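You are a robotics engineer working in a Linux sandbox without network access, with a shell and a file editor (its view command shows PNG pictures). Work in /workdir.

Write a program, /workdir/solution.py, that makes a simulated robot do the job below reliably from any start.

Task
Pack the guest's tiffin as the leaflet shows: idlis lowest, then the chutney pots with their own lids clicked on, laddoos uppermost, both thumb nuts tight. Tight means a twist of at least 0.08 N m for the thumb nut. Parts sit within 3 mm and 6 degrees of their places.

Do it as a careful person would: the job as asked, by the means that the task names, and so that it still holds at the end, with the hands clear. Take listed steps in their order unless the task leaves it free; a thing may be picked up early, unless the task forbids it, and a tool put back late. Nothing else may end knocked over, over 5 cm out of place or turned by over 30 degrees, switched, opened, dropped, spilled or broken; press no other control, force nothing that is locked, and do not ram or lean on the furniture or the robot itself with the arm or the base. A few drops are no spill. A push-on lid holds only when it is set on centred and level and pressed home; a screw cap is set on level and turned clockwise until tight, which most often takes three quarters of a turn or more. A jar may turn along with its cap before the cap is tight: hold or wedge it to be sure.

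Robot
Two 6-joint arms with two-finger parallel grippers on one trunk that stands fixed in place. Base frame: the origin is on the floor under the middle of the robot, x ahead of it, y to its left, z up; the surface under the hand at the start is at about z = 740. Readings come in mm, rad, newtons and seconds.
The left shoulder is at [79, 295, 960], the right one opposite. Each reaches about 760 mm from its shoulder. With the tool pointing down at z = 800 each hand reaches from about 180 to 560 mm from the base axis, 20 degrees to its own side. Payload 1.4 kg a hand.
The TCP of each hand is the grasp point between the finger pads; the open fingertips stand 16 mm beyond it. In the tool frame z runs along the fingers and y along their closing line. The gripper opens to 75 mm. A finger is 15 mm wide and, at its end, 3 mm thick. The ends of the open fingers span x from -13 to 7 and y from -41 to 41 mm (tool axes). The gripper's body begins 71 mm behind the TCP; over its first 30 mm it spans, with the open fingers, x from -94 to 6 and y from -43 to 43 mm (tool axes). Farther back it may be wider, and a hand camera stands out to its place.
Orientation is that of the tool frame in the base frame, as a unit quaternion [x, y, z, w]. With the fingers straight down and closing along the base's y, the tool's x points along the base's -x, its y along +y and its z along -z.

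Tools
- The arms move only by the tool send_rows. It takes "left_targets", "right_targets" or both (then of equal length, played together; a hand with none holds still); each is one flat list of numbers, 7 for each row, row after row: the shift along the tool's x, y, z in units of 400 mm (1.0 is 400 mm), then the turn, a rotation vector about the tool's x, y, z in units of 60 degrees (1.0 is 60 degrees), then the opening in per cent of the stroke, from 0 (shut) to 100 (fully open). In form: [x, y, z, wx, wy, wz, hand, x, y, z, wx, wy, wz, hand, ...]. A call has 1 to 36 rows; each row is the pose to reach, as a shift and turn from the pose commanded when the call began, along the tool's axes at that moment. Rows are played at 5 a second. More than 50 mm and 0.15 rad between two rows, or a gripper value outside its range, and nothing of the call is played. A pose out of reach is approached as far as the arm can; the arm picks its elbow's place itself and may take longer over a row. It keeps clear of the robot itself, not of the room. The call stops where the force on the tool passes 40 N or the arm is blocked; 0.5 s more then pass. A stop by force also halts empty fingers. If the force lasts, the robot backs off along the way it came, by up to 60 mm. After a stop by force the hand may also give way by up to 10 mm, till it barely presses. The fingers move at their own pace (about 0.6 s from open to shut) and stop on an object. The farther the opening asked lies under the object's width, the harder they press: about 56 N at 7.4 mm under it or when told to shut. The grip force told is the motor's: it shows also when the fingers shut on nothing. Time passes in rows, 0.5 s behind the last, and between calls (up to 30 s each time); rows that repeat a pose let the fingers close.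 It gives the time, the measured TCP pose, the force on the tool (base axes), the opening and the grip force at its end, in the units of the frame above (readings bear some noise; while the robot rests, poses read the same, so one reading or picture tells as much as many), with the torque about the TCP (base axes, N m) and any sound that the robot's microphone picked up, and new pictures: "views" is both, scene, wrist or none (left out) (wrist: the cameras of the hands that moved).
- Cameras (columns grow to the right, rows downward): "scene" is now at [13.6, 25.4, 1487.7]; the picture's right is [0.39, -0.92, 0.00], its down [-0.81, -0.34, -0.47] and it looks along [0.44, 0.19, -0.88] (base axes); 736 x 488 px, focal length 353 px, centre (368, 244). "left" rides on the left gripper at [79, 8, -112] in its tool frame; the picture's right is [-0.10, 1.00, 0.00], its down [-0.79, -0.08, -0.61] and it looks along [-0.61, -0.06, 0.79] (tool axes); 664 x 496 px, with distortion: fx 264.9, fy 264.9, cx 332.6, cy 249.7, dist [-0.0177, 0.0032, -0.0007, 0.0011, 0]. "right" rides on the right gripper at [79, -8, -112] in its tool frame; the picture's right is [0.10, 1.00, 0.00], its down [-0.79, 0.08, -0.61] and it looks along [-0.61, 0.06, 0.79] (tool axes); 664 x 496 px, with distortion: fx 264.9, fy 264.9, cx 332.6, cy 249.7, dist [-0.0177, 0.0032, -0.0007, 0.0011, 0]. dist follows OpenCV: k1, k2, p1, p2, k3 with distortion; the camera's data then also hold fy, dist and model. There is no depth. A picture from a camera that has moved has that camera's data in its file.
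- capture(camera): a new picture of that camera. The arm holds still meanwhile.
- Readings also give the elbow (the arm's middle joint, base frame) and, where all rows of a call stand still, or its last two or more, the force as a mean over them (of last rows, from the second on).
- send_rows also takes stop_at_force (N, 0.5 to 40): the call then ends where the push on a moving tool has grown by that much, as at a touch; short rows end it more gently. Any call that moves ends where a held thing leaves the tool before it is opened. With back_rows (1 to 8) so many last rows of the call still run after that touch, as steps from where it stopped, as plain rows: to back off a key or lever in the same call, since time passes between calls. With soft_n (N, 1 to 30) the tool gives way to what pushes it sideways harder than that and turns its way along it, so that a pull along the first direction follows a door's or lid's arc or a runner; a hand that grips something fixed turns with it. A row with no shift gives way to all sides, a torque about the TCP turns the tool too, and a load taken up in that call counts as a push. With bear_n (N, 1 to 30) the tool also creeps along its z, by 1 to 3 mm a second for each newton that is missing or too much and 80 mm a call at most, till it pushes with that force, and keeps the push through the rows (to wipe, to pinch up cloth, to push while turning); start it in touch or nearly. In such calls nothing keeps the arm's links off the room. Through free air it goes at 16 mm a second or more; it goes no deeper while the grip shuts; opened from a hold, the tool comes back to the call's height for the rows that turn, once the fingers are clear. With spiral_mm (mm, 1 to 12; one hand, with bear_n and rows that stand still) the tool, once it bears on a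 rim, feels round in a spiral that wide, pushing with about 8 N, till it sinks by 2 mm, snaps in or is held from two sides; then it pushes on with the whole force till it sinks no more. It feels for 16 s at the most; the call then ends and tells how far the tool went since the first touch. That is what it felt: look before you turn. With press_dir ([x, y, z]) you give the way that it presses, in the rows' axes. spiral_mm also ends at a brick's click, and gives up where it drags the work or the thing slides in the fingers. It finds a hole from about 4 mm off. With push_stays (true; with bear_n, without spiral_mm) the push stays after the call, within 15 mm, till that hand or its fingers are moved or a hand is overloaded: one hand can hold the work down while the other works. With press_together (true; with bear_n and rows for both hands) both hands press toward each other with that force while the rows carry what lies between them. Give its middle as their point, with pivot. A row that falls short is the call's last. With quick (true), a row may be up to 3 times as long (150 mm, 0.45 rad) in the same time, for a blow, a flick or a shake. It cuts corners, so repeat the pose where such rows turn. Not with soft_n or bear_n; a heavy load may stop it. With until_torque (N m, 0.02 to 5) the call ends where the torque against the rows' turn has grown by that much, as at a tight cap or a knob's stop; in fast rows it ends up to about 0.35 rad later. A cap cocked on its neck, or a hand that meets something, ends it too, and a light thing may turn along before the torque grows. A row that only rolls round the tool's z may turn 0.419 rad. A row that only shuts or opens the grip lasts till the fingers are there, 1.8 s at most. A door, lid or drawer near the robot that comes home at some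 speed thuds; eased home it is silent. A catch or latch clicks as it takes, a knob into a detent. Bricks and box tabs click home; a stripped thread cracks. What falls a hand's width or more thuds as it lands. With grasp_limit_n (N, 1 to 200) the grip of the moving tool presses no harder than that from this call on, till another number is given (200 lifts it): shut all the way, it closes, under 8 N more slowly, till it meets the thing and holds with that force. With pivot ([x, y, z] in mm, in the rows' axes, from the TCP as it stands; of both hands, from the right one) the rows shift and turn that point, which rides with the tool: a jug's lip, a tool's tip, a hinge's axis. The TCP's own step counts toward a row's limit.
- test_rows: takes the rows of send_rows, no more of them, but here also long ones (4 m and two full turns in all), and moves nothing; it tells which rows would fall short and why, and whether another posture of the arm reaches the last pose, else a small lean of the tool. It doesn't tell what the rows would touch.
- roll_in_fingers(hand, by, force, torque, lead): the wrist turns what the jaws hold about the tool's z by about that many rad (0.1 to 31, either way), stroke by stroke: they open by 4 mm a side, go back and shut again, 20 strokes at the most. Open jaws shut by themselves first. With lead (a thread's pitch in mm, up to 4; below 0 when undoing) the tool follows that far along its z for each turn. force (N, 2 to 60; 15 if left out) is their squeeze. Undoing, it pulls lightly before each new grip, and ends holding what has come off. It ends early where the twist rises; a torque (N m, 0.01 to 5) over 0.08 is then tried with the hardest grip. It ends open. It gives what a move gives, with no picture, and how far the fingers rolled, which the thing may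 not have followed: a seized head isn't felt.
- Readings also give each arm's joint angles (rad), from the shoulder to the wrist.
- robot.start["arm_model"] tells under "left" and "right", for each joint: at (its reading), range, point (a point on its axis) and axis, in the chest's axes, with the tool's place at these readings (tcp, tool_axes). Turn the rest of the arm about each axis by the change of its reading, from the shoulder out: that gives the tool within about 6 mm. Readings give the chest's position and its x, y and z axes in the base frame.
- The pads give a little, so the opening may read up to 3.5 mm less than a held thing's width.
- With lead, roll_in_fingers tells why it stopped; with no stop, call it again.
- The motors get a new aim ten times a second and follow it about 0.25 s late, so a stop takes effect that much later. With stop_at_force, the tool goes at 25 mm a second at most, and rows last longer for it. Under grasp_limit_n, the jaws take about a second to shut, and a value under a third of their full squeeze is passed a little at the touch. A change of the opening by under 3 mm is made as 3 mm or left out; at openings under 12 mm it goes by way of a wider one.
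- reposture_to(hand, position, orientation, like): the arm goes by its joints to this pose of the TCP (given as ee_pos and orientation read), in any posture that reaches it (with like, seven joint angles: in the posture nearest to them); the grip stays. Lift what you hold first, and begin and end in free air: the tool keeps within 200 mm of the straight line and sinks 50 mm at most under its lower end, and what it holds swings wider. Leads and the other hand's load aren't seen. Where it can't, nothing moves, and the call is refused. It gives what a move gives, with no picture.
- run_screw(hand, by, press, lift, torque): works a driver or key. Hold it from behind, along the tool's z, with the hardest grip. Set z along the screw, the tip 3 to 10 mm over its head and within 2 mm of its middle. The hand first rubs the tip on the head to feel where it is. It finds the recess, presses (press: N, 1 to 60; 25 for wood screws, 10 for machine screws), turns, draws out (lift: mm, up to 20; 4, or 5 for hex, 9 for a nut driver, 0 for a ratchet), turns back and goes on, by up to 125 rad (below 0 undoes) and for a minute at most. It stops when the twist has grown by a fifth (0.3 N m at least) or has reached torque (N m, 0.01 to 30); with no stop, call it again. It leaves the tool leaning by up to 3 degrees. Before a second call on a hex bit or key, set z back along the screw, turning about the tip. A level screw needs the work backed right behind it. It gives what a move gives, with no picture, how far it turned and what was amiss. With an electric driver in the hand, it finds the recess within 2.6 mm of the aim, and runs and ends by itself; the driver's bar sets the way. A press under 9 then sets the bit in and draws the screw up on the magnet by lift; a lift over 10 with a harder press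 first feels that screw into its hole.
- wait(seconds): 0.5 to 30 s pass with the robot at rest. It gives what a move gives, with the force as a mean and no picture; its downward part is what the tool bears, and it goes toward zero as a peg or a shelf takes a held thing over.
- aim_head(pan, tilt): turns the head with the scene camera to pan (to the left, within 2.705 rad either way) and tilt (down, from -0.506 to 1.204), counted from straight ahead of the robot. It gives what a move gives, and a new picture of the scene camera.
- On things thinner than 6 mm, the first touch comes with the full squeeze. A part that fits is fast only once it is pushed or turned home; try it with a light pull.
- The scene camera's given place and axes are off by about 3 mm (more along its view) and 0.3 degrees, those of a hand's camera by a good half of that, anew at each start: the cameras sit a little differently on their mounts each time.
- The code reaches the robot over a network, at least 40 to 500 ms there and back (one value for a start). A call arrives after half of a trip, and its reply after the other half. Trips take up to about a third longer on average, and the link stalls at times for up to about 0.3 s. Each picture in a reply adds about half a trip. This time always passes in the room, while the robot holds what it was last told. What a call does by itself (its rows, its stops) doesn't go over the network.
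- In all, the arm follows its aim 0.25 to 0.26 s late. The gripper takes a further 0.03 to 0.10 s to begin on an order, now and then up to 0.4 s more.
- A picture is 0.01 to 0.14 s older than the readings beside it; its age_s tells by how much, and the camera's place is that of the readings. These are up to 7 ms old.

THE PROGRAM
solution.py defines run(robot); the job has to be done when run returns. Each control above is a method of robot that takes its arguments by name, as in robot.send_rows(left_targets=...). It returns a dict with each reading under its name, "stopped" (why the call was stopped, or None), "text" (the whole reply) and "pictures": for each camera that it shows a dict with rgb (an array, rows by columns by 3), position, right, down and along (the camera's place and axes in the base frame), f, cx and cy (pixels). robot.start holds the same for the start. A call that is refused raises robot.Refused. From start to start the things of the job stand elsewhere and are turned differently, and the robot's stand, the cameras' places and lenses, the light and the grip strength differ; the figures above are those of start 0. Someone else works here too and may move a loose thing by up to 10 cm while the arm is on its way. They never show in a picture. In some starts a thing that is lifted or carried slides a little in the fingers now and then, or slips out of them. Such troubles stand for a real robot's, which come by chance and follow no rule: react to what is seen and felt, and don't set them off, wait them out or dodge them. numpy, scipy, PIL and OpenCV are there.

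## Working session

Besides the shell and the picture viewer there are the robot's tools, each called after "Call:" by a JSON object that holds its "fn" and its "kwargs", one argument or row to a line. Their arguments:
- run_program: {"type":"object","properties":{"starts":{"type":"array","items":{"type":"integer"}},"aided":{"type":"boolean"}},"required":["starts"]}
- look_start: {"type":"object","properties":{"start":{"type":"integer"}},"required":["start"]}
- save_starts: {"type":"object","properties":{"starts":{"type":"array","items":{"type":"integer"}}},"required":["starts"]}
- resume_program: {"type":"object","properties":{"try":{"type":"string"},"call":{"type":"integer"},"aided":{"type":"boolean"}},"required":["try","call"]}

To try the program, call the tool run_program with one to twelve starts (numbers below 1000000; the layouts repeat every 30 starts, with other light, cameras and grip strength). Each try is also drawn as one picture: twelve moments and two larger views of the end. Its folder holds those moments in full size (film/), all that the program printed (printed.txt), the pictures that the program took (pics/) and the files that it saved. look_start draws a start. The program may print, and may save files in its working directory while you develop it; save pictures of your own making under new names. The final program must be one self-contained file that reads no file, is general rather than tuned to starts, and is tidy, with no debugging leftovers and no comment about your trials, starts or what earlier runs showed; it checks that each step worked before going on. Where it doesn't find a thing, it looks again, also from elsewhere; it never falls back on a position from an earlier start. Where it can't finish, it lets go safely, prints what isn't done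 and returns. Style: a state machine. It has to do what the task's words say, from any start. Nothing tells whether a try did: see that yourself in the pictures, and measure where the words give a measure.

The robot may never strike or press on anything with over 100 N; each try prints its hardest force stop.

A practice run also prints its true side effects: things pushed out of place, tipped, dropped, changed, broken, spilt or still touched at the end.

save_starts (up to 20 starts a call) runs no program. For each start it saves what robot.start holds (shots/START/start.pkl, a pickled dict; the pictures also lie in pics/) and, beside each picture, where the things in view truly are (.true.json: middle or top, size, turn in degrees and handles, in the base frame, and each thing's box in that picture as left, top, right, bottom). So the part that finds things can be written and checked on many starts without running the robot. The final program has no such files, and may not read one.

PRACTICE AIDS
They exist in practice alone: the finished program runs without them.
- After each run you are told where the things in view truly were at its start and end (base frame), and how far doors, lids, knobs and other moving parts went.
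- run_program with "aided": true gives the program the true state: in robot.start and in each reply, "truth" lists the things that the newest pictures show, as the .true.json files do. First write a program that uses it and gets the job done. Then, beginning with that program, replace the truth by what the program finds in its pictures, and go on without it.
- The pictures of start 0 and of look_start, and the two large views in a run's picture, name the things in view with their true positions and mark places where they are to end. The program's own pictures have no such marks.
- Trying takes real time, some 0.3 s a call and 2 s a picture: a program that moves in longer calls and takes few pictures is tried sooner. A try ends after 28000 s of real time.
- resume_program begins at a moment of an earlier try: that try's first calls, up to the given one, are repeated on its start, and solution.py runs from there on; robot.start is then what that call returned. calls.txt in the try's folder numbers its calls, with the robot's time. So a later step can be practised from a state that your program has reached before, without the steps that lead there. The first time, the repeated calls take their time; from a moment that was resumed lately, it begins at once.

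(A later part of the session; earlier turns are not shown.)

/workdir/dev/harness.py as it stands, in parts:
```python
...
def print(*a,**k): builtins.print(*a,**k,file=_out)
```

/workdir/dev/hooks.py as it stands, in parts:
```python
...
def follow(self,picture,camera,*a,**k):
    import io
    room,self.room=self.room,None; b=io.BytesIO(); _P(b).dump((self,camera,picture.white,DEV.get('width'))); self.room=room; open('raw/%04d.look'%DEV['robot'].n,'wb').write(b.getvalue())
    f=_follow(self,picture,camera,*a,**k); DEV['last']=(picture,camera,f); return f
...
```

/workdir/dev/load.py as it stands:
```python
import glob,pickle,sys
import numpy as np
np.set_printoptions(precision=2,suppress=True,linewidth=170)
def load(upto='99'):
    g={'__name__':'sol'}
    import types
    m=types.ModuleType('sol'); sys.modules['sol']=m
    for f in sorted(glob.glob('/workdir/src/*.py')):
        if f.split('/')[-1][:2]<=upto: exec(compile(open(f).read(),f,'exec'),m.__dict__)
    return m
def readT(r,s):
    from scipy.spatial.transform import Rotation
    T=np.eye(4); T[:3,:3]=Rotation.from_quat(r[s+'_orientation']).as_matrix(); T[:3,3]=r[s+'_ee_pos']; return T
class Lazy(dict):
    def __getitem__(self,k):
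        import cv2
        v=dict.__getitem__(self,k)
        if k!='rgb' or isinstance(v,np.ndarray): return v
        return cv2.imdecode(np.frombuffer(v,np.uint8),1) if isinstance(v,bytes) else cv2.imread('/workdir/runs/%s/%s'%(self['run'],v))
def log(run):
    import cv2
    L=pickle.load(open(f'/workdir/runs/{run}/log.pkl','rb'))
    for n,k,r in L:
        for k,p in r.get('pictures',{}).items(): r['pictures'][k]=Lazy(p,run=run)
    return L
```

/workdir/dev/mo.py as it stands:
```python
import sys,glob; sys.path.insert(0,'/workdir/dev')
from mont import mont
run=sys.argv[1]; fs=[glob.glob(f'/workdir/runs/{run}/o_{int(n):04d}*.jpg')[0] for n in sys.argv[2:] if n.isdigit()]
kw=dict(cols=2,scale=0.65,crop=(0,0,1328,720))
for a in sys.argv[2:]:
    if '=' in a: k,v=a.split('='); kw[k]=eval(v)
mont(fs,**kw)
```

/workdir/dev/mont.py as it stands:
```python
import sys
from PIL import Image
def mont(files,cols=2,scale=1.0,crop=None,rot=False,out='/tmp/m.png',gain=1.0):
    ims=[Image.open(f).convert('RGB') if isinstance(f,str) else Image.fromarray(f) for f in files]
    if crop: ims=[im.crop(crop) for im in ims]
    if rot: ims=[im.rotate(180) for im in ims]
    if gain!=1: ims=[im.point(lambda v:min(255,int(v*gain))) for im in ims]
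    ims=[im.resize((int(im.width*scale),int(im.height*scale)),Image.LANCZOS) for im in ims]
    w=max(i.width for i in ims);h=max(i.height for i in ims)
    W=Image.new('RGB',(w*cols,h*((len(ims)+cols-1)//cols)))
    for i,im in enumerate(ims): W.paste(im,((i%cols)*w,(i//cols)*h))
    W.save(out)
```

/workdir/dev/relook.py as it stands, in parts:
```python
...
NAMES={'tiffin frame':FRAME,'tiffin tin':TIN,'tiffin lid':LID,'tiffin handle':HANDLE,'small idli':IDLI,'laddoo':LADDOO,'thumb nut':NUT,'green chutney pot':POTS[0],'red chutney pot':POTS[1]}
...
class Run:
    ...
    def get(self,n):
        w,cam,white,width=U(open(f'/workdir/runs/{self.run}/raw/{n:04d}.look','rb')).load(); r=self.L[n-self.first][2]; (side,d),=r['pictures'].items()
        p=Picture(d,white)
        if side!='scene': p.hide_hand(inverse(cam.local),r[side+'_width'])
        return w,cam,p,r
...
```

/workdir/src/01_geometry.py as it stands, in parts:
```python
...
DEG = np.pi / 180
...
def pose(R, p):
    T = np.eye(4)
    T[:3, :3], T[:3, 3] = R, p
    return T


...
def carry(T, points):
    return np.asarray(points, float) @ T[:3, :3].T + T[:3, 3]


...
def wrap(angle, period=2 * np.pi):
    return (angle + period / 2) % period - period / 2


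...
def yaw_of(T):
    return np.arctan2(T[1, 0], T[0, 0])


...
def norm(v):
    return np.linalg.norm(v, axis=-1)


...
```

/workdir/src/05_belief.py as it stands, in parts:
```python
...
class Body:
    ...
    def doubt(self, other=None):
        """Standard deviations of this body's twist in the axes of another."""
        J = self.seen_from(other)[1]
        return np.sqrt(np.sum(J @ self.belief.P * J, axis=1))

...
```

```bash
cd /workdir && cat src/04_vision.py | head -230
```

```text
# ------------------------------------------------------------------ pictures

# For each colour: its hue (blueness + j greenness, relative to the table) and how far that may be off.
HUES = {"table": (0j, 0.06), "tray": (0.2 + 0.57j, 0.13), "steel": (0.29 - 0.03j, 0.11), "white": (0.14 - 0.02j, 0.07),
        "orange": (-1.02 + 0.13j, 0.1), "brass": (-0.6 + 0.17j, 0.09), "salmon": (-0.66 - 0.25j, 0.07),
        "red": (-1.02 - 0.59j, 0.11), "olive": (-0.03 + 0.43j, 0.09), "green": (0.3 + 0.6j, 0.09)}
# The weights of red, green and blue that make its edges stand out, and that of an edge of any sort.
EDGES = {"dark": (-0.1, -0.1, -0.1, 0), "steel": (-1, 0, 1, 0.1), "white": (0, 0, 0, 0.3),
         "orange": (0.4, 0, -0.4, 0.1), "brass": (0.5, 0, -0.5, 0.1),
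         "salmon": (0.6, -0.6, 0, 0.18), "red": (0.6, -0.6, 0, 0.18),
         "olive": (-0.35, 0.7, -0.35, 0.18), "green": (-0.35, 0.7, -0.35, 0.18)}


def sample(image, uv):
    """Bilinear values of an image at points of any array shape."""
    flat = np.asarray(uv, np.float32).reshape(-1, 2)
    padded = np.resize(flat, (-(-len(flat) // 512), 512, 2))
    values = cv2.remap(image, padded, None, cv2.INTER_LINEAR, borderMode=cv2.BORDER_REPLICATE)
    return values.reshape(-1, *image.shape[2:])[:len(flat)].reshape(uv.shape[:-1] + image.shape[2:])


def step_up(values, low, high):
    return np.clip((values - low) / (high - low), 0, 1)


class Picture:
    """One picture with its lens, its colours relative to the table's, and what the hand hides."""

    def __init__(self, data, white=None):
        self.rgb = np.asarray(data["rgb"], np.float32)
        self.focal = np.array([data["f"], data.get("fy", data["f"])], float)
        self.middle = np.array([data["cx"], data["cy"]], float)
        self.lens = np.array(data.get("dist", np.zeros(5)), float)
        axes = Rotation.from_matrix(np.c_[data["right"], data["down"], data["along"]])
        self.given = pose(axes.as_matrix(), data["position"])
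        self.size = np.array(self.rgb.shape[1::-1])
        self.hidden = np.zeros(self.rgb.shape[:2], np.uint8)
        self.white = self.table_colour() if white is None else white
        self.colours = cv2.GaussianBlur(self.rgb, (0, 0), 0.7) / self.white.astype(np.float32)
        self.light = self.colours.mean(axis=2)

    def project(self, points):
        """Pixels of points given in the camera's axes."""
        depth = np.maximum(points[..., 2], 0.3 * norm(points))
        x, y = points[..., 0] / depth, points[..., 1] / depth
        k1, k2, p1, p2, k3 = self.lens
        r2 = x * x + y * y
        gain = 1 + r2 * (k1 + r2 * (k2 + r2 * k3))
        bent = np.stack([x * gain + 2 * p1 * x * y + p2 * (r2 + 2 * x * x),
                         y * gain + 2 * p2 * x * y + p1 * (r2 + 2 * y * y)], axis=-1)
        return bent * self.focal + self.middle

    def shows(self, uv):
        inside = np.all((uv > 3) & (uv < self.size - 4), axis=-1)
        return inside & (sample(self.hidden, uv) == 0)

    def hide(self, points, margin=4):
        """Marks the convex body around these points (camera axes) as hiding what is behind it."""
        hull = cv2.convexHull(np.round(self.project(points)).astype(np.int32))
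        cv2.fillConvexPoly(self.hidden, hull, 255)
        cv2.polylines(self.hidden, [hull], True, 255, 2 * margin + 1)

    def hide_hand(self, tool, width):
        """Marks what the hand hides, given the tool's pose in the camera's axes."""
        for upper, lower in itertools.pairwise(FINGER[:, 0]):
            for side in (1, -1):
                slab = np.vstack([finger_section(upper, width), finger_section(lower, width)])
                self.hide(carry(tool, slab * [1, side, 1]), 2)
        self.hide(carry(tool, list(itertools.product(*HAND_BOXES[0].T))))

    def table_colour(self):
        """The commonest colour where the table must be, scaled so that the table's light is 100."""
        x, y = np.meshgrid(np.arange(300, 700, 8.0), np.arange(-450, 550, 8.0))
        uv = self.project(carry(inverse(self.given), np.c_[x.ravel(), y.ravel(), np.full(x.size, TABLE_Z)]))
        seen = sample(cv2.GaussianBlur(self.rgb, (0, 0), 1.5), uv[self.shows(uv)])
        seen = seen[(seen.mean(axis=1) > 45) & (seen.max(axis=1) < 250)]
        hues = seen / seen.mean(axis=1, keepdims=True)
        hue, light = np.array([1.02, 1.03, 0.95]), 100.0
        for reach in (0.12, 0.08, 0.05, 0.04, 0.04):
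            near = norm(hues - hue) < reach
            if near.sum() > 20:
                hue, light = np.median(hues[near], axis=0), np.median(seen[near].mean(axis=1))
        return hue * light / 100


def contrast(colour, inside, outside):
    """How well a part of this colour shows where its edge runs between these two."""
    *weights, plain = EDGES[colour]
    return np.maximum((inside - outside) @ np.array(weights, np.float32), plain * norm(inside - outside))


def likeness(colours, colour):
    """How far colours (relative to the table's) belong to a class, from 0 to 1."""
    r, g, b = np.moveaxis(colours, -1, 0)
    light = (r + g + b) / 3 + 3
    if colour == "dark":
        return step_up(light, 62, 48) * step_up(b - r, -6, 0)
    hue, (own, tolerance) = ((b - r) + 1j * (g - (r + b) / 2)) / light, HUES[colour]
    if abs(own) < 0.4:
        return step_up(np.abs(hue - own), 2 * tolerance, tolerance) * step_up(light, *((40, 60) if own else (8, 20)))
    off = (hue - own) * abs(own) / own      # sheen pales a strong colour more than it shifts it
    return step_up(np.hypot(0.4 * off.real, off.imag), 2 * tolerance, tolerance) * step_up(light, 8, 20)


def silhouette(picture, skin, placed):
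    """Points of a convex body's edge as seen (part axes), their pixels and the outward normals there."""
    uv = picture.project(carry(placed, skin))
    corners = cv2.convexHull(uv.astype(np.float32), returnPoints=False)[:, 0]
    corners = np.r_[corners, corners[0]]
    length = np.r_[0, np.cumsum(norm(np.diff(uv[corners], axis=0)))]
    stations = np.linspace(0, length[-1], 48, endpoint=False)
    points = np.stack([np.interp(stations, length, column) for column in skin[corners].T], axis=1)
    uv = picture.project(carry(placed, points))
    across = (np.roll(uv, -1, axis=0) - np.roll(uv, 1, axis=0))[:, ::-1] * [1, -1]
    across *= (np.sign(np.sum(across * (uv - uv.mean(axis=0)), axis=1)) / (norm(across) + 1e-9))[:, None]
    return points, uv, across


def contour(picture, kind, placed):
    """The same for any part: a flat one is known by the outline of its top face."""
    if kind.outline is None:
        return silhouette(picture, kind.skin, placed)
    points, normals, along = np.hsplit(kind.outline, 3)
    uv, ahead, out = (picture.project(carry(placed, p)) for p in (points, points + 0.2 * along, points + 0.2 * normals))
    across = (ahead - uv)[:, ::-1] * [1, -1]
    across *= (np.sign(np.sum(across * (out - uv), axis=1)) / (norm(across) + 1e-9))[:, None]
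    return points, uv, across


def find_edges(picture, colour, uv, normals, reach):
    """For each contour point, the offset along its normal at which the colour ends, and if it is clear."""
    offsets = np.arange(-reach - 1, reach + 1.1, 0.5)
    line = uv[:, None] + offsets[:, None] * normals[:, None]
    aside = normals[:, None, ::-1] * [1, -1]
    profile = sum(sample(picture.colours, line + k * aside) for k in (-1, 0, 1)) / 3
    drop = contrast(colour, profile[:, :-2], profile[:, 2:])
    offsets = offsets[1:-1]
    peaks = (drop[:, 1:-1] >= drop[:, :-2]) & (drop[:, 1:-1] >= drop[:, 2:])
    best = 1 + np.argmax(peaks * drop[:, 1:-1] * np.exp(-0.5 * (offsets[1:-1] / reach) ** 2), axis=1)
    rows = np.arange(len(uv))
    before, top, after = drop[rows, best - 1], drop[rows, best], drop[rows, best + 1]
    found = offsets[best] + 0.25 * np.clip((after - before) / (2 * top - before - after + 1e-6), -1, 1)
    return found, peaks[rows, best - 1] & (top > 0.6 + 0.02 * sample(picture.light, uv))


@dataclass
class Sighting:
    """A part's pose in a camera's axes.  For a twist t away from it the misfit is root @ t - pull."""
    kind: Kind
    placed: np.ndarray
    root: np.ndarray
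    pull: np.ndarray
    seen: float         # share of the contour that was in view
    support: float      # share of that which the picture bears out
    fill: float         # how well the colour inside suits
    scatter: float      # px


def in_view(picture, kind, placed, visible):
    """The part of a contour that a picture shows, and what share that is."""
    points, uv, normals = contour(picture, kind, placed)
    shown = picture.shows(uv) & picture.shows(uv + 3 * normals)
    if visible is not None:
        shown &= visible(carry(placed, points))
    return points[shown], uv[shown], normals[shown], shown.mean()


def seek(picture, contours, origin, slack, tries=300):
    """The twist about `origin`, of covariance `slack`, that lays contours best on the edges of their colours.

    Each contour is a colour, points in the camera's axes and their normals in the picture.
    """
    chance = np.random.default_rng(0)
    firmness, middle, scatter = np.linalg.inv(slack), np.zeros(6), slack
    for count in (3 * tries, tries, tries, tries, tries):
        twists = np.vstack([middle, chance.multivariate_normal(middle, scatter, count, method="eigh")])
        turns = Rotation.from_rotvec(twists[:, :3]).as_matrix().transpose(0, 2, 1)
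        drops = []
        for colour, points, normals in contours:
            uv = picture.project((points - origin) @ turns + origin + twists[:, None, 3:])
            span = np.clip(0.3 * norm(uv.std(axis=0)).mean(), 1.5, 5.0) * normals
            drop = contrast(colour, sample(picture.colours, uv - span), sample(picture.colours, uv + span))
            drops.append(np.clip(drop / (sample(picture.light, uv) + 20), -0.12, 0.12) * picture.shows(uv))
        score = np.hstack(drops).mean(axis=1) / 0.12 - 0.006 * np.sum(twists @ firmness * twists, axis=1)
        best = twists[np.argsort(-score)[:12]]
        middle, scatter = best[0], (best - best[0]).T @ (best - best[0]) / 12 + 0.1 * scatter
    return middle


def fit(picture, kind, guess, slack, visible=None):
    """Fits a part's contour to a picture, starting from its pose `guess` in the camera's axes.

    slack is the covariance of that guess as a twist; visible tells which points nothing hides.
    """
    if guess[2, 3] < 40:
        return None
    points, uv, normals, seen = in_view(picture, kind, guess, visible)
    if len(points) < 12:
        return None
    some = slice(None, None, 1 + len(points) // 50)
    start = seek(picture, [(kind.colour, carry(guess, points[some]), normals[some])], guess[:3, 3], slack, 150)
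    placed, firmness = nudged(guess, start), np.linalg.inv(slack)
    for window, tolerance in ((4, 3.0), (3, 2.0), (2, 1.4), (2, 1.2)):
        points, uv, normals, seen = in_view(picture, kind, placed, visible)
        if len(points) < 12:
            return None
        offsets, clear = find_edges(picture, kind.colour, uv, normals, window)
        at = carry(placed, points)
        slopes = np.stack([np.sum((picture.project(at + 0.1 * e) - uv) * normals, axis=1) / 0.1
                           for e in np.eye(3)], axis=1)
        turns = np.cross(at - placed[:3, 3], slopes)
        if kind.skin is not None:
            turns -= np.outer(turns @ placed[:3, 2], placed[:3, 2])
        J = np.c_[turns, slopes, np.ones(len(at))]
        prior = np.pad(firmness, (0, 1))
        prior[6, 6] = 1 / 0.3 ** 2
        back = np.r_[twist_between(placed, guess), 0]
        step = np.zeros(7)
        for limit in (2 * tolerance, 1.4 * tolerance, tolerance):
            weights = clear * np.clip(1 - ((offsets - J @ step) / limit) ** 2, 0, 1) ** 2 / 0.5 ** 2
            step = np.linalg.solve(J.T @ (J * weights[:, None]) + prior, J.T @ (weights * offsets) + prior @ back)
        placed = nudged(placed, step[:6])
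    misfit = offsets - J[:, :6] @ step[:6] - np.clip(step[6], -0.5, 0.5)
    good = clear & (np.abs(misfit) < 0.9)
    if good.sum() < 10:
        return None
    # Errors that all points share (blur, a slightly wrong model) bound what a contour can tell.
    shared = np.c_[0.3 * J[:, 6], 0.15 * normals, 0.5 * DEG * J[:, :3], 0.15 * J[:, 3:6]]
```

View /tmp/m.png

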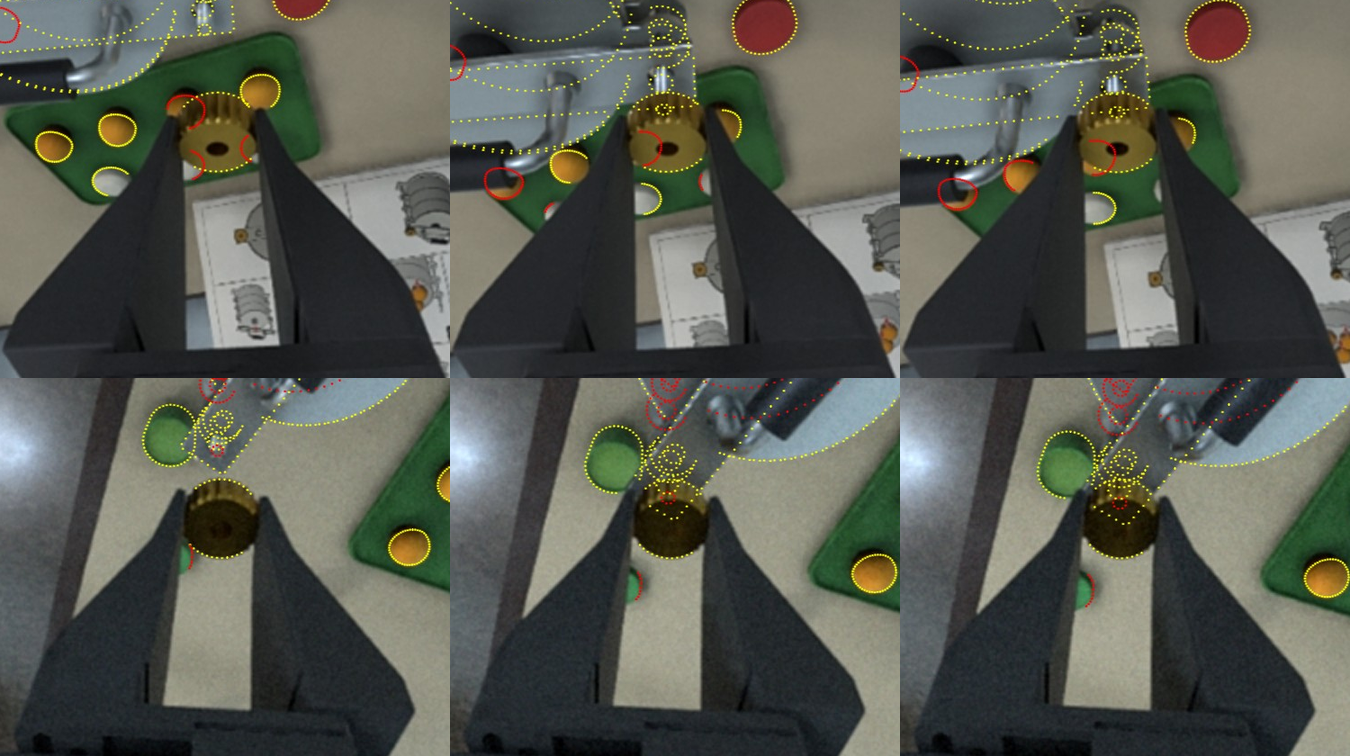

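```bash
cd /workdir && cat src/04_vision.py | sed -n 231,250p; cat src/05_belief.py; cat dev/relook.py
```

```text
    root_weights = np.sqrt(weights)[:, None]
    A, B = np.c_[J[:, :6], offsets - J[:, :6] @ step[:6]] * root_weights, shared * root_weights
    normal = A.T @ A - A.T @ B @ np.linalg.solve(B.T @ B + np.eye(B.shape[1]), B.T @ A)
    values, vectors = np.linalg.eigh(normal[:6, :6])
    keep = values > 1e-3
    root = (vectors[:, keep] * np.sqrt(values[keep])).T
    pull = vectors[:, keep].T @ normal[:6, 6] / np.sqrt(values[keep])
    fill = likeness(sample(picture.colours, uv - 2 * normals), kind.colour).mean()
    return Sighting(kind, placed, root, pull, seen, good.mean(), fill, np.sqrt(np.mean(misfit[good] ** 2)))


# The table's plan, in square cells.
CELL = 2.5
PLAN = np.dstack(np.meshgrid(np.arange(140, 860, CELL), np.arange(-600, 820, CELL), indexing="ij"))


def cells(xy):
    """Column and row in the plan."""
    return (xy - PLAN[0, 0])[..., ::-1] / CELL

# ------------------------------------------------------------------ estimation

class Belief:
    """A Kalman filter's joint covariance.  The estimates themselves live in their owners."""

    def __init__(self):
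        self.P = np.zeros((0, 0))
        self.owners = []

    def enrol(self, owner, sigmas):
        start = len(self.P)
        owner.slot = slice(start, start + len(sigmas))
        self.P = np.pad(self.P, (0, len(sigmas)))
        self.owners.append(owner)
        self.loosen(owner, sigmas)

    def loosen(self, owner, sigmas):
        self.P[owner.slot, owner.slot] += np.diag(np.square(sigmas))

    def fade(self, owner, kept, sigmas):
        """Keeps only a share of what is known about an error that wanders."""
        self.P[owner.slot] *= kept
        self.P[:, owner.slot] *= kept
        self.loosen(owner, np.sqrt(1 - kept ** 2) * np.asarray(sigmas))

    def redefine(self, owner, slopes):
        """Makes an owner's error the given linear function of all errors."""
        self.P[owner.slot] = slopes @ self.P
        self.P[:, owner.slot] = self.P @ slopes.T

    def surprises(self, measures):
        """For each measure (slopes, misfit), how badly it agrees with the belief and all the others."""
        H, misfit = np.vstack([m[0] for m in measures]), np.concatenate([m[1] for m in measures])
        weight = np.linalg.inv(H @ self.P @ H.T + np.eye(len(H)))
        pull, ends = weight @ misfit, np.cumsum([0] + [len(m[1]) for m in measures])
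        return [pull[a:b] @ np.linalg.solve(weight[a:b, a:b], pull[a:b]) for a, b in zip(ends, ends[1:])]

    def update(self, measure):
        """Takes in a measurement of unit noise; measure() gives its slopes and misfit as things stand."""
        taken = np.zeros(len(self.P))
        for _ in range(3):
            H, misfit = measure()
            gain = np.linalg.solve(H @ self.P @ H.T + np.eye(len(H)), H @ self.P).T
            step = gain @ (misfit + H @ taken) - taken
            for owner in self.owners:
                owner.correct(step[owner.slot])
            taken += step
            if np.abs(step).max() < 0.5:
                break
        self.P -= gain @ H @ self.P
        self.P = (self.P + self.P.T) / 2


def spread(tilt, yaw, side, height):
    """Standard deviations of a twist, from degrees and mm."""
    return np.array([tilt * DEG, tilt * DEG, yaw * DEG, side, side, height])


class Body:
    """A rigid body whose pose on its parent (or in the room) is uncertain."""

    def __init__(self, belief, parent, local, sigmas):
        self.belief, self.parent, self.local = belief, parent, local
        belief.enrol(self, sigmas)

    def correct(self, step):
        self.local = nudged(self.local, step)

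    def pose(self):
        return self.local if self.parent is None else self.parent.pose() @ self.local

    def slopes(self):
        """How this body's twist in the room depends on all errors."""
        if self.parent is None:
            J, axes = np.zeros((6, len(self.belief.P))), np.eye(6)
        else:
            above = self.parent.pose()
            J, axes = lever(above[:3, :3] @ self.local[:3, 3]) @ self.parent.slopes(), in_axes(above)
        J[:, self.slot] += axes
        return J

    def seen_from(self, other):
        """This body's pose in the axes of another, and the slopes of that."""
        mine = self.pose()
        if other is None:
            return mine, self.slopes()
        theirs = other.pose()
        J = self.slopes() - lever(mine[:3, 3] - theirs[:3, 3]) @ other.slopes()
        return inverse(theirs) @ mine, in_axes(theirs).T @ J

    def doubt(self, other=None):
        """Standard deviations of this body's twist in the axes of another."""
        J = self.seen_from(other)[1]
        return np.sqrt(np.sum(J @ self.belief.P * J, axis=1))

    def pass_to(self, parent, sigmas):
        """Rides on another parent from now on; the change may have shifted it."""
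        self.local, J = self.seen_from(parent)
        self.parent = parent
        self.belief.redefine(self, J)
        self.belief.loosen(self, sigmas)

    def reset(self, parent, local, sigmas):
        self.parent, self.local = parent, local
        self.belief.fade(self, 0.0, sigmas)

    def loosen(self, sigmas, pivot):
        """Allows for a turn about a point (parent's axes), and for a shift."""
        root = lever(self.local[:3, 3] - pivot) * sigmas
        self.belief.P[self.slot, self.slot] += root @ root.T


class Linkage:
    """Tells where an arm's tool truly is: its joints are off their zeros, sag and have play.

    The errors are six joint offsets, the sag of three joints, the swivel's play, and the base's lean and shift.
    """

    PLAY = 0.12 * DEG
    WRIST_LEVER = 250.0     # the readings make up for most of the way that the wrist strays
    USUAL = np.r_[np.array([0, 0, 0, 0, 0, 0, 0.38, 0.95, 0, 0.1, 0, -0.7]) * DEG, 0, 0, 1]
    SIGMAS = np.r_[np.array([0.35, 0.4, 0.4, 2.8, 2.1, 2.4, 0.12, 0.3, 0.4, 0.03, 0.2, 0.4]) * DEG, 3.5, 4.0, 2.0]

    def __init__(self, belief, chain):
        self.belief, self.chain = belief, chain
        self.errors = self.USUAL
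        self.q, self.reading, self.flank, self.memo = chain.at, chain.tool, 0.0, None
        belief.enrol(self, self.SIGMAS)

    def correct(self, step):
        self.errors, self.memo = self.errors + step, None

    def read(self, q, reading):
        swing = self.chain.angles(reading)[0] - self.chain.angles(self.reading)[0]
        self.flank = np.clip(self.flank - swing / self.PLAY, -1, 1)
        self.q, self.reading, self.memo = q, reading, None

    def bent(self, q, reading):
        """The true pose for a reading, and how its twist depends on the errors."""
        nominal, points, axes = self.chain.frames(q)
        loads = np.sum(np.cross(carry(nominal, GRIPPER_MIDDLE) - points, -UP) * axes, axis=1) / 300
        at_joints, at_base = np.zeros((2, 6, len(self.errors)))
        at_joints[:, :10] = np.c_[np.eye(6), np.diag(loads)[:, [1, 3, 4]], np.eye(6)[0] * self.flank]
        at_base[[0, 1, 3, 4, 5], 10:] = np.eye(5)
        at_joints[0, 4], at_base[3, 3] = 0.28, self.WRIST_LEVER
        true, points, axes = self.chain.frames(q + at_joints @ self.errors)
        true, base = true @ inverse(nominal) @ reading, pose(np.eye(3), self.chain.base)
        turning = np.c_[axes, np.cross(axes, true[:3, 3] - points)].T
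        J = turning @ at_joints + lever(true[:3, 3] - self.chain.base) @ at_base
        return nudged(base, at_base @ self.errors) @ inverse(base) @ true, J

    def postures(self, poses):
        """For any array of true poses, the joint angles as they truly are and as they will read."""
        moved = np.array(poses)
        moved[..., :3, 3] -= self.errors[12:] + [self.WRIST_LEVER * self.errors[3], 0, 0]
        return np.array([self.chain.solve(poses), self.chain.solve(moved) - self.errors[:6]])

    def straying(self, poses):
        """How far the elbow is off its reading there; this grows as the arm stretches out."""
        true, read = self.postures(poses)[..., 2]
        return np.nan_to_num(true - read, nan=0.4)

    def reading_for(self, true):
        """What the arm must read for its tool to be truly at this pose."""
        reading = true
        for _ in range(3):
            q = self.chain.solve(reading)
            if np.isnan(q).any():
                break
            reading = reading @ inverse(self.bent(q, reading)[0]) @ true
        return reading

    def pose(self):
        self.memo = self.memo or self.bent(self.q, self.reading)
        return self.memo[0]

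    def slopes(self):
        self.pose()
        J = np.zeros((6, len(self.belief.P)))
        J[:, self.slot] = self.memo[1]
        return J


import sys,time,io,pickle; sys.path.insert(0,'/workdir/dev')
from load import *; import load as LD; sol=LD.load(); from sol import *
NAMES={'tiffin frame':FRAME,'tiffin tin':TIN,'tiffin lid':LID,'tiffin handle':HANDLE,'small idli':IDLI,'laddoo':LADDOO,'thumb nut':NUT,'green chutney pot':POTS[0],'red chutney pot':POTS[1]}
class U(pickle.Unpickler):
    def persistent_load(self,k): return None if k[0]=='robot' else getattr(sol,k[1]) if k[0]=='class' else {q.name:q for q in KINDS}[k[1]]
class Run:
    def __init__(self,run):
        self.run=run; self.L=log(run); self.first=0
        try: self.first=int(open(f'/workdir/runs/{run}/first.txt').read())
        except OSError: pass
    def get(self,n):
        w,cam,white,width=U(open(f'/workdir/runs/{self.run}/raw/{n:04d}.look','rb')).load(); r=self.L[n-self.first][2]; (side,d),=r['pictures'].items()
        p=Picture(d,white)
        if side!='scene': p.hide_hand(inverse(cam.local),r[side+'_width'])
        return w,cam,p,r
def overlay(p,cam,things,found={},scale=2):
    im=cv2.resize(np.clip(p.rgb*130/np.percentile(p.rgb,70),0,255).astype(np.uint8),None,fx=scale,fy=scale,interpolation=cv2.INTER_CUBIC)
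    for t in things:
        Z=t.seen_from(cam)[0]
        if Z[2,3]<40: continue
        P,uv,n=contour(p,t.kind,Z); uv=uv[p.shows(uv)]
        for a in uv: cv2.circle(im,tuple(((a+.5)*scale*16).astype(int)-8),10,(255,255,0) if t in found else (255,0,0),-1,cv2.LINE_AA,4)
    return im
```

```bash
cd /workdir && awk '/== fetch step 1/{p=1} /== choose step 2/{p=0} p' runs/026_start40/out.txt | grep -v settle | cut -c1-180 | head -75; python3 - <<'E'
import pickle
log=pickle.load(open('/workdir/runs/026_start40/log.pkl','rb'))
last=None
for n in range(85,200):
    r=log[n][2]
    if r.get('pictures'):
        f=[(t['centre'],t['yaw'],t['tilt']) for t in r['truth'] if t['name']=='tiffin frame']
        if f!=last: print(n,f)
        last=f
E
```

```text
#93 == fetch step 1 tin
    #94 fingers 23.0 -> 23.3  F 0.1
  #97 look 2 tin 0.98/0.84 [401.9 609.8 739.9] yaw 59.6 tilt 0.1 | truth [403. 605. 763.] yaw -121 tilt 0 z [740.0, 786.0]
  #99 look 2 tin 0.97/0.78 [401.8 609.7 739.9] yaw 59.6 tilt 0.1 | truth [403. 605. 763.] yaw -121 tilt 0 z [740.0, 786.0]
    #102 fingers 0.0 -> 3.3  F 52.9
  #105 look 1 tin 0.84/0.73 [399.5 611.4 753.7] yaw 64.5 tilt 2.1 | truth [401. 608. 775.] yaw -116 tilt 2 z [749.0, 800.0] inhand [ 0.7  0.6 -5.4 -4.4 -0.  -2.3]
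#105 == put_in step 1 tin
  #108 look 10 tin 0.84/0.53 [322.2 -55.6 913.5] yaw -85.9 tilt 3.6 | truth [320. -60. 934.] yaw 93 tilt 3 z [906.0, 962.0] inhand [-0.1  2.7 -3.5  1.2  0.4  0.5]
  #110 look 10 tin 0.86/0.57 [321.6 -58.  871.7] yaw -89.1 tilt 0.5 | truth [319. -61. 893.] yaw 89 tilt 1 z [868.0, 917.0] inhand [ 0.1  0.1 -0.2  0.1  0.1 -0.1]
  #114 look 11 tin 0.89/0.57 [319.6 -59.2 876.3] yaw -90.2 tilt 0.2 | truth [317. -62. 897.] yaw 88 tilt 1 z [873.0, 921.0] inhand [ 0.   0.1 -0.1  0.2  0.2 -0.1]
  #117 look 11 tin 0.89/0.56 [319.1 -58.8 875. ] yaw -90.0 tilt 0.3 | truth [316. -62. 896.] yaw 88 tilt 1 z [872.0, 920.0] inhand [ 0.   0.  -0.1  0.   0.1 -0.1]
  #122 look 11 tin 0.88/0.58 [319.9 -60.3 872.5] yaw -90.4 tilt 0.9 | truth [317. -63. 894.] yaw 88 tilt 1 z [869.0, 918.0] inhand [ 0.7 -0.2 -0.1 -0.1 -0.4 -0.5]
  #124 look 11 tin 0.85/0.55 [318.8 -57.5 881.1] yaw -90.2 tilt 0.1 | truth [316. -61. 902.] yaw 88 tilt 1 z [878.0, 926.0] inhand [-0.5 -0.  -0.  -0.1  0.3  0.4]
  #128 look 11 tin 0.89/0.55 [320.2 -59.3 874.1] yaw -90.1 tilt 0.3 | truth [317. -62. 895.] yaw 88 tilt 1 z [870.0, 920.0] inhand [-0.1  0.  -0.   0.   0.1  0.1]
  #132 look 11 tin 0.88/0.55 [320.  -59.6 873.9] yaw -90.2 tilt 0.1 | truth [317. -63. 895.] yaw 88 tilt 1 z [870.0, 919.0] inhand [-0.1  0.1  0.   0.1  0.1 -0. ]
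  #137 look 11 tin 0.87/0.58 [319.7 -60.9 872. ] yaw -90.6 tilt 1.3 | truth [317. -63. 893.] yaw 87 tilt 2 z [868.0, 919.0] inhand [ 0.7 -0.2 -0.  -0.1 -0.5 -0.4]
  #139 look 11 tin 0.83/0.55 [319.5 -56.8 878.8] yaw -91.1 tilt 0.4 | truth [317. -61. 899.] yaw 88 tilt 1 z [875.0, 923.0] inhand [-0.3  0.   1.   0.6  0.  -0.3]
  #143 look 10 tin 0.89/0.56 [320.6 -59.5 874.3] yaw -89.3 tilt 0.4 | truth [318. -63. 895.] yaw 89 tilt 1 z [870.0, 919.0] inhand [-0.6 -0.  -0.6 -0.4  0.4  0.6]
  #147 look 11 tin 0.86/0.55 [319.9 -59.6 875.5] yaw -90.0 tilt 0.3 | truth [317. -63. 896.] yaw 88 tilt 1 z [872.0, 920.0] inhand [-0.1  0.  -0.2 -0.1  0.1  0.1]
  #152 look 11 tin 0.88/0.57 [319.6 -60.6 872.2] yaw -90.5 tilt 1.0 | truth [317. -63. 893.] yaw 87 tilt 1 z [868.0, 918.0] inhand [ 0.7  0.1 -0.2  0.1 -0.4 -0.4]
  #154 look 11 tin 0.86/0.55 [319.2 -57.6 878.2] yaw -90.0 tilt 0.5 | truth [317. -61. 899.] yaw 88 tilt 1 z [875.0, 923.0] inhand [-0.4 -0.1 -0.1 -0.1  0.3  0.3]
  #158 look 11 tin 0.88/0.55 [320.3 -58.8 876.6] yaw -90.0 tilt 0.1 | truth [317. -62. 897.] yaw 88 tilt 1 z [873.0, 921.0] inhand [-0.1  0.   0.   0.1  0.1  0.1]
  #162 look 11 tin 0.89/0.55 [320.3 -59.6 873.9] yaw -90.1 tilt 0.1 | truth [317. -63. 895.] yaw 88 tilt 1 z [870.0, 919.0] inhand [ 0.   0.1 -0.   0.1  0.  -0. ]
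  #167 look 11 tin 0.87/0.58 [320.  -60.7 872.4] yaw -90.5 tilt 1.0 | truth [317. -63. 893.] yaw 87 tilt 1 z [868.0, 919.0] inhand [ 0.6 -0.1 -0.  -0.1 -0.4 -0.5]
  #169 look 11 tin 0.81/0.55 [318.2 -56.7 879.5] yaw -91.2 tilt 0.3 | truth [316. -60. 900.] yaw 88 tilt 1 z [876.0, 924.0] inhand [-0.1  0.   1.   0.6 -0.1 -0.2]
  #173 look 10 tin 0.82/0.55 [319.7 -59.9 874.7] yaw -90.5 tilt 0.4 | truth [317. -64. 895.] yaw 89 tilt 1 z [870.0, 919.0] inhand [-0.4 -0.1  0.3  0.   0.1  0. ]
  #177 look 10 tin 0.88/0.55 [320.1 -60.4 876.7] yaw -89.2 tilt 0.0 | truth [317. -64. 897.] yaw 89 tilt 1 z [873.0, 921.0] inhand [-0.4  0.  -0.7 -0.5  0.3  0.5]
  #181 look 10 tin 0.89/0.58 [320.5 -60.4 872.7] yaw -89.8 tilt 0.7 | truth [318. -63. 894.] yaw 88 tilt 1 z [869.0, 918.0] inhand [ 0.5  0.1 -0.4 -0.1 -0.2 -0.4]
  #183 look 11 tin 0.88/0.55 [319.6 -57.3 881.7] yaw -89.8 tilt 0.2 | truth [317. -61. 902.] yaw 88 tilt 1 z [878.0, 926.0] inhand [-0.3 -0.  -0.1 -0.   0.3  0.3]
  #187 look 11 tin 0.89/0.55 [320.7 -59.8 873.7] yaw -90.1 tilt 0.2 | truth [318. -63. 894.] yaw 88 tilt 1 z [870.0, 918.0] inhand [-0.  -0.  -0.1 -0.   0.1  0.1]
  #191 look 11 tin 0.86/0.55 [319.6 -59.9 876. ] yaw -90.2 tilt 0.1 | truth [317. -63. 896.] yaw 88 tilt 1 z [873.0, 920.0] inhand [-0.  -0.  -0.   0.   0.1  0. ]
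  #196 look 11 tin 0.85/0.58 [319.8 -60.9 872.4] yaw -90.4 tilt 1.1 | truth [317. -63. 893.] yaw 88 tilt 1 z [868.0, 918.0] inhand [ 0.8 -0.1 -0.  -0.  -0.5 -0.5]
Setback: the tin does not go onto the rods
#196 == recover step 1 tin
  #198 look 11 tin 0.80/0.49 [317.1 -59.  933.3] yaw -91.9 tilt 0.5 | truth [316. -62. 955.] yaw 88 tilt 1 z [930.0, 980.0] inhand [ 0.4  0.7  1.5  1.3 -1.3  0.9]
#198 == set_aside step 1 tin
  #200 look 4 tin 0.70/0.61 [533.9 178.5 773.9] yaw 44.2 tilt 0.9 | truth [535. 175. 795.] yaw -136 tilt 1 z [770.0, 820.0] inhand [-0.9 -0.5  0.4 -0.3  0.6 -0.9]
  #202 look 4 tin 0.82/0.55 [534.4 178.6 753.1] yaw 44.7 tilt 0.9 | truth [537. 176. 775.] yaw -136 tilt 1 z [750.0, 799.0] inhand [-0.5  0.6  0.4  0.9  0.4  0.2]
    #205 fingers 15.0 -> 15.0  F 0.0
  #207 look 4 tin 0.88/0.85 [537.2 180.6 740.1] yaw 44.9 tilt 0.0 | truth [537. 177. 763.] yaw -135 tilt 0 z [740.0, 786.0]
#207 == choose step 1 tin
   plan left tin [497.9 358.4 739.6] yaw 95.5 tilt 0.1 pitch 16 to [319.4 -59.4 745.7] yaw 90.0 tilt 0.2 2.4s
#207 == fetch step 1 tin
    #208 fingers 23.0 -> 22.9  F 0.1
  #210 look 11 tin 0.98/0.88 [497.9 358.4 739.6] yaw 95.5 tilt 0.1 | truth [498. 354. 763.] yaw -85 tilt 0 z [740.0, 786.0]
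  #212 look 9 tin 0.82/0.78 [497.9 358.4 739.7] yaw 95.5 tilt 0.0 | truth [498. 354. 763.] yaw -85 tilt 0 z [740.0, 786.0]
    #215 fingers 0.0 -> 3.7  F 52.8
  #218 look 9 tin 0.75/0.72 [495.7 354.5 752.9] yaw 99.2 tilt 3.7 | truth [497. 351. 776.] yaw -82 tilt 3 z [750.0, 802.0] inhand [ 1.9  0.3 -4.4 -4.1 -1.1 -1.1]
#218 == put_in step 1 tin
  #220 look 10 tin 0.90/0.59 [318.9 -58.8 916.6] yaw 91.2 tilt 1.6 | truth [317. -62. 938.] yaw -91 tilt 1 z [914.0, 962.0] inhand [-0.1  0.5 -1.   0.   0.9 -0.3]
  #222 look 10 tin 0.90/0.59 [320.7 -59.3 872.9] yaw 90.7 tilt 0.3 | truth [319. -62. 894.] yaw -91 tilt 1 z [869.0, 918.0] inhand [ 0.   0.1 -0.1  0.2  0.4 -0.4]
  #226 look 10 tin 0.87/0.58 [319.  -58.8 875.2] yaw 90.3 tilt 0.3 | truth [317. -62. 896.] yaw -92 tilt 1 z [872.0, 920.0] inhand [ 0.1  0.  -0.1 -0.   0.   0.2]
  #228 look 10 tin 0.89/0.61 [320.1 -61.1 871.8] yaw 90.0 tilt 1.3 | truth [318. -63. 893.] yaw -92 tilt 2 z [867.0, 919.0] inhand [ 0.8 -0.3 -0.1 -0.2 -0.3 -0.8]
  #230 look 10 tin 0.85/0.55 [318.7 -58.1 879. ] yaw 89.0 tilt 0.4 | truth [317. -62. 899.] yaw -92 tilt 1 z [874.0, 924.0] inhand [-0.5 -0.1  1.   0.6  0.1 -0.1]
  #234 look 10 tin 0.88/0.58 [319.  -59.6 874.4] yaw 90.4 tilt 0.5 | truth [317. -63. 895.] yaw -91 tilt 1 z [870.0, 920.0] inhand [-0.4  0.1 -0.5 -0.3  0.3  0.5]
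  #238 look 10 tin 0.89/0.58 [319.3 -60.1 874.6] yaw 90.1 tilt 0.5 | truth [317. -63. 895.] yaw -92 tilt 1 z [871.0, 919.0] inhand [ 0.   0.1 -0.2  0.   0.   0.1]
  #243 look 10 tin 0.80/0.63 [319.2 -62.1 871.3] yaw 89.7 tilt 2.0 | truth [318. -64. 893.] yaw -92 tilt 2 z [867.0, 918.0] inhand [ 1.2 -0.3 -0.4 -0.4 -0.7 -0.9]
  #245 look 10 tin 0.98/0.38 [316.7 -55.5 874.6] yaw 88.3 tilt 2.7 | truth [317. -60. 898.] yaw -92 tilt 2 z [872.0, 923.0] inhand [ 0.2  2.1  1.8  2.8 -1.6  2.4]
  #249 look 10 tin 0.79/0.70 [320.6 -60.3 877.3] yaw 90.3 tilt 2.5 | truth [318. -63. 898.] yaw -90 tilt 3 z [871.0, 924.0] inhand [-2.  -2.4 -0.3 -2.4  2.  -1.8]
  #253 look 10 tin 0.87/0.58 [319.1 -59.  875.5] yaw 89.7 tilt 0.5 | truth [318. -63. 896.] yaw -91 tilt 0 z [872.0, 919.0] inhand [ 0.2  0.1  0.1  0.2 -0.1 -0.2]
  #255 look 10 tin 0.80/0.53 [319.6 -59.8 858.8] yaw 90.9 tilt 0.9 | truth [318. -62. 880.] yaw -91 tilt 0 z [856.0, 903.0] inhand [ 0.1 -0.3 -1.2 -1.1 -0.1  1.1]
  #257 look 10 tin 0.84/0.49 [320.2 -59.6 804.6] yaw 90.3 tilt 0.7 | truth [319. -62. 826.] yaw -91 tilt 0 z [803.0, 849.0] inhand [ 0.4  0.1 -0.1  0.2 -0.1  0. ]
  #259 look 10 tin 0.85/0.48 [320.7 -59.6 750.1] yaw 90.0 tilt 0.4 | truth [320. -62. 772.] yaw -92 tilt 1 z [748.0, 796.0] inhand [ 0.2  0.3 -0.2  0.2  0.1 -0.1]
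  #261 look 10 tin 0.86/0.48 [320.8 -60.3 746.7] yaw 89.9 tilt 0.7 | truth [320. -62. 769.] yaw -92 tilt 1 z [745.0, 793.0] inhand [ 0.4 -0.3 -0.1 -0.4 -0.3 -0. ]
    #263 fingers 13.5 -> 13.6  F 0.0
#264 == check step 1 tin
  #265 look 12 tin 0.84/0.69 [319.3 -60.2 745.6] yaw 88.8 tilt 0.3 | truth [319. -62. 768.] yaw -92 tilt 0 z [745.0, 791.0]
  #268 look 12 tin 0.94/0.86 [319.3 -59.9 745.3] yaw 88.7 tilt 0.2 | truth [319. -62. 768.] yaw -92 tilt 0 z [745.0, 791.0]
   RESULT tin [-0.2 -0.   5. ] yaw -0.9 tilt 0.2 off [-0.2 -0.  -0.4]
85 [([318.0, -60.0, 832.0], 90.0, 1)]
90 [([320.0, -61.0, 823.0], 90.0, 0)]
```

```bash
cd /workdir && python3 dev/mo.py 026_start40 108 128 220 253 "crop=(200,60,1200,720)" scale=0.72 cols=2
```

```text
(no output)
```

View /tmp/m.png

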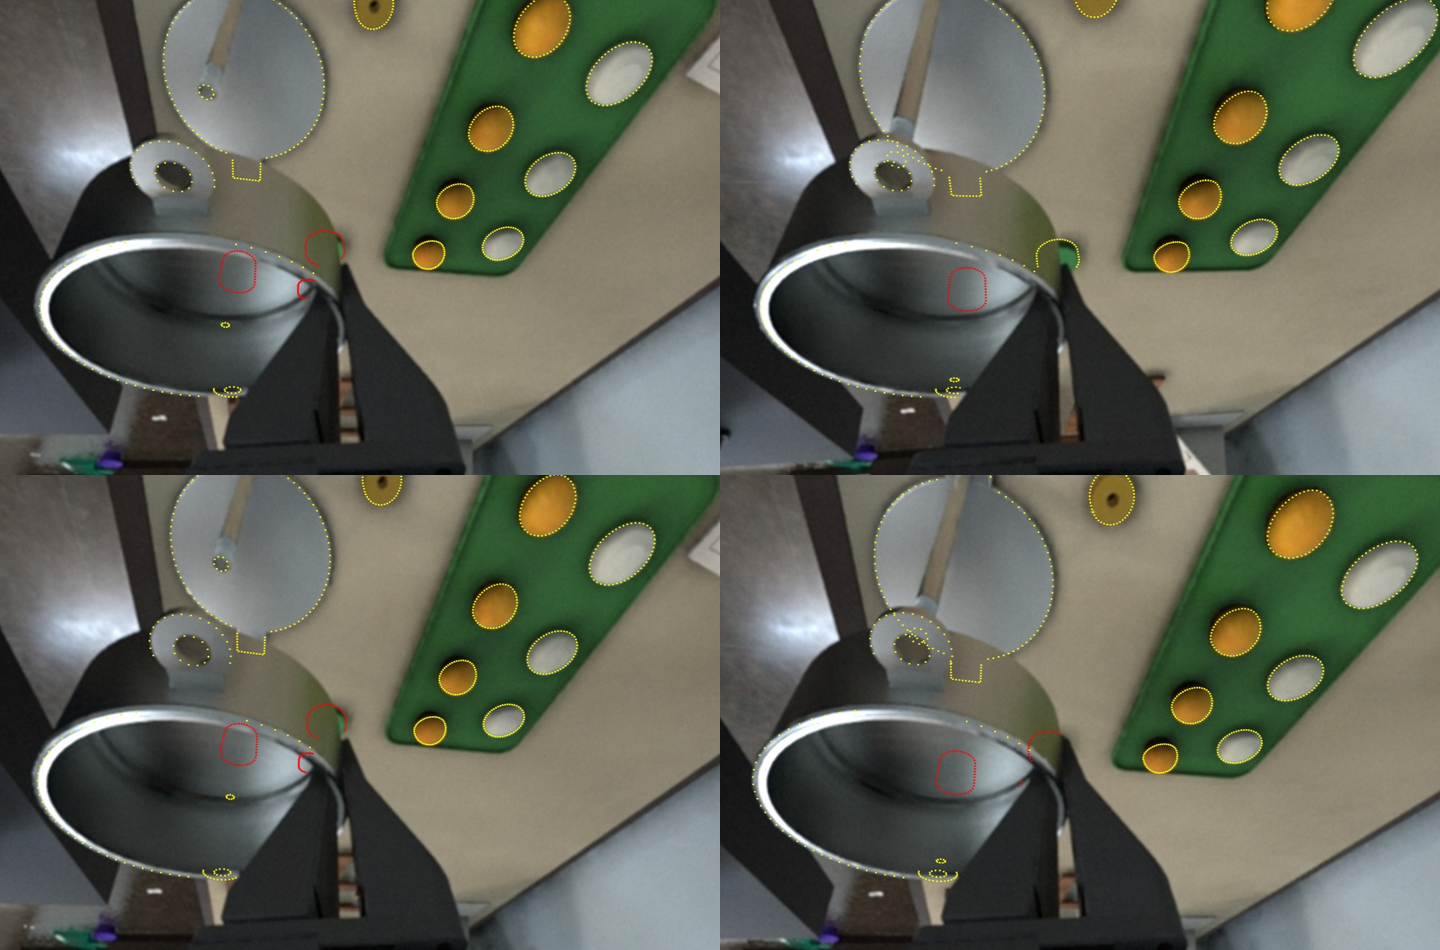

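```bash
cd /workdir && export OMP_NUM_THREADS=1 && cat > dev/mapcmp.py <<'E'
import sys; sys.path.insert(0,'/workdir/dev')
from relook import *
np.set_printoptions(precision=1,suppress=True,linewidth=170)
R=Run(sys.argv[1])
for n in map(int,sys.argv[2:]):
    w,cam,p,r=R.get(n); f=w.follow(p,cam); print('#',n,'cam',cam.pose()[:3,3],'doubt',cam.doubt()/[DEG,DEG,DEG,1,1,1]*[10,10,10,1,1,1])
    for th in w.things:
        T=[t for t in r['truth'] if NAMES.get(t['name']) is th.kind]
        c=carry(th.pose(),[0,0,th.kind.height/2])
        if not T: continue
        t=min(T,key=lambda t:norm(c-t['centre']))
        if norm(c-t['centre'])>30: continue
        s=f.get(th); extra=''
        if s: own=carry(cam.pose()@s.placed,[0,0,th.kind.height/2]); extra='own-est %s sup %.2f seen %.2f'%(own-c,s.support,s.seen)
        print('  %-10s'%th.kind.name,c.round(),'est-truth',c-t['centre'],'yaw %.1f'%(wrap(yaw_of(th.pose())-t['yaw']*DEG,np.pi)/DEG) if th.kind.skin is None else '',extra)
E
python3 dev/mapcmp.py 026_start40 128
```

```text
# 128 cam [345.5  64.3 993.4] doubt [0.7 0.6 1.6 1.1 1.2 0.3]
  idli       [ 579. -167.  754.] est-truth [ 0.5  2.1 -0.1]  own-est [0.1 0.1 0. ] sup 1.00 seen 1.00
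  idli       [578. -87. 754.] est-truth [ 0.9  2.4 -0.1]  own-est [-0.   0.1 -0.1] sup 1.00 seen 1.00
  idli       [577.  -6. 754.] est-truth [ 0.2  2.6 -0.1]  own-est [ 0.2 -0.  -0.4] sup 1.00 seen 1.00
  laddoo     [ 502. -185.  759.] est-truth [0.4 2.5 0.4]  own-est [-0.   0.   0.1] sup 1.00 seen 1.00
  laddoo     [ 502. -119.  759.] est-truth [0.9 2.6 0.5]  own-est [-0.1  0.1  0.1] sup 0.98 seen 1.00
  laddoo     [501.  11. 759.] est-truth [-0.1  3.   0.4]  own-est [-0.1 -0.1  0.2] sup 1.00 seen 0.77
  laddoo     [501. -54. 759.] est-truth [0.4 2.7 0.4]  own-est [-0.   0.   0.1] sup 1.00 seen 1.00
  thumb nut  [ 389. -267.  746.] est-truth [1.  1.8 0.2]  
  green pot  [309. 180. 754.] est-truth [-0.5  2.3 -0.1]  
  red pot    [ 312. -238.  754.] est-truth [0.5 1.6 0.2]  
  frame      [320. -59. 823.] est-truth [-0.2  1.9 -0.2] yaw -0.2 own-est [ 0.2 -0.2  0.2] sup 1.00 seen 0.50
  tin        [351. 372. 763.] est-truth [-0.8  0.7  0.3] yaw -0.3 
  handle     [400. 130. 761.] est-truth [-0.5  2.7  0.5] yaw 0.2 
  tin        [498. 358. 763.] est-truth [ 0.1  4.3 -0.3] yaw 0.5 
  lid        [666. 575. 753.] est-truth [0.5 5.2 0.7] yaw 0.2 
  tin        [320. -59. 897.] est-truth [3.2 2.6 2.1] yaw 1.9 own-est [0.1 0.  0. ] sup 0.89 seen 0.55
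```

```bash
cd /workdir && cat > dev/calls.py <<'E'
import sys,re,glob,collections
S=collections.defaultdict(list)
for d in sorted(glob.glob('runs/%s_*'%sys.argv[1])):
    L=[re.match(r'#(\d+) == (\w+) step \d+ (.*)',l) for l in open(d+'/out.txt')]; L=[m for m in L if m]
    import pickle; log=pickle.load(open(d+'/log.pkl','rb'))
    for a,b in zip(L,L[1:]):
        i,j=int(a[1]),int(b[1]); k=a[3] if a[2] in('put_in',) else ''
        ck=lambda n: next(log[m][2]['clock'] for m in range(n,-1,-1) if 'clock' in log[m][2])
        if j>i: S[a[2],k.replace('green ','').replace('red ','')].append((j-i,ck(j)-ck(i)))
for k,v in sorted(S.items()):
    print(k,'n',len(v),'mean %.0fs'%(sum(t for _,t in v)/len(v)),sorted(c for c,_ in v) if k[0] in('put_in','tighten','survey') else 'calls %.0f'%(sum(c for c,_ in v)/len(v)))
E
python3 dev/calls.py 026
```

```text
('check', '') n 96 mean 8s calls 4
('drag', '') n 5 mean 30s calls 10
('fetch', '') n 144 mean 27s calls 13
('put_in', 'frame') n 12 mean 19s [6, 8, 8, 8, 8, 8, 9, 10, 10, 10, 11, 13]
('put_in', 'handle') n 5 mean 39s [22, 22, 22, 22, 22]
('put_in', 'idli') n 12 mean 37s [15, 15, 16, 16, 17, 19, 19, 19, 19, 22, 25, 29]
('put_in', 'laddoo') n 13 mean 31s [7, 10, 11, 14, 14, 15, 17, 17, 18, 18, 19, 22, 27]
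('put_in', 'lid') n 8 mean 48s [19, 21, 23, 24, 24, 27, 30, 31]
('put_in', 'pot') n 5 mean 28s [1, 17, 19, 20, 23]
('put_in', 'pot lid') n 4 mean 41s [21, 25, 25, 26]
('put_in', 'thumb nut') n 13 mean 45s [1, 9, 11, 15, 17, 20, 21, 21, 22, 34, 35, 62, 63]
('put_in', 'tin') n 35 mean 50s [13, 17, 17, 17, 18, 19, 20, 20, 21, 23, 23, 23, 24, 24, 24, 24, 24, 25, 25, 25, 26, 26, 26, 26, 26, 26, 26, 27, 27, 27, 27, 27, 46, 61, 91]
('recover', '') n 18 mean 4s calls 3
('search', '') n 5 mean 9s calls 2
('set_aside', '') n 33 mean 20s calls 10
('survey', '') n 12 mean 76s [25, 25, 25, 25, 25, 25, 25, 25, 25, 25, 25, 25]
('tighten', '') n 6 mean 361s [88, 90, 106, 110, 172, 196]
```

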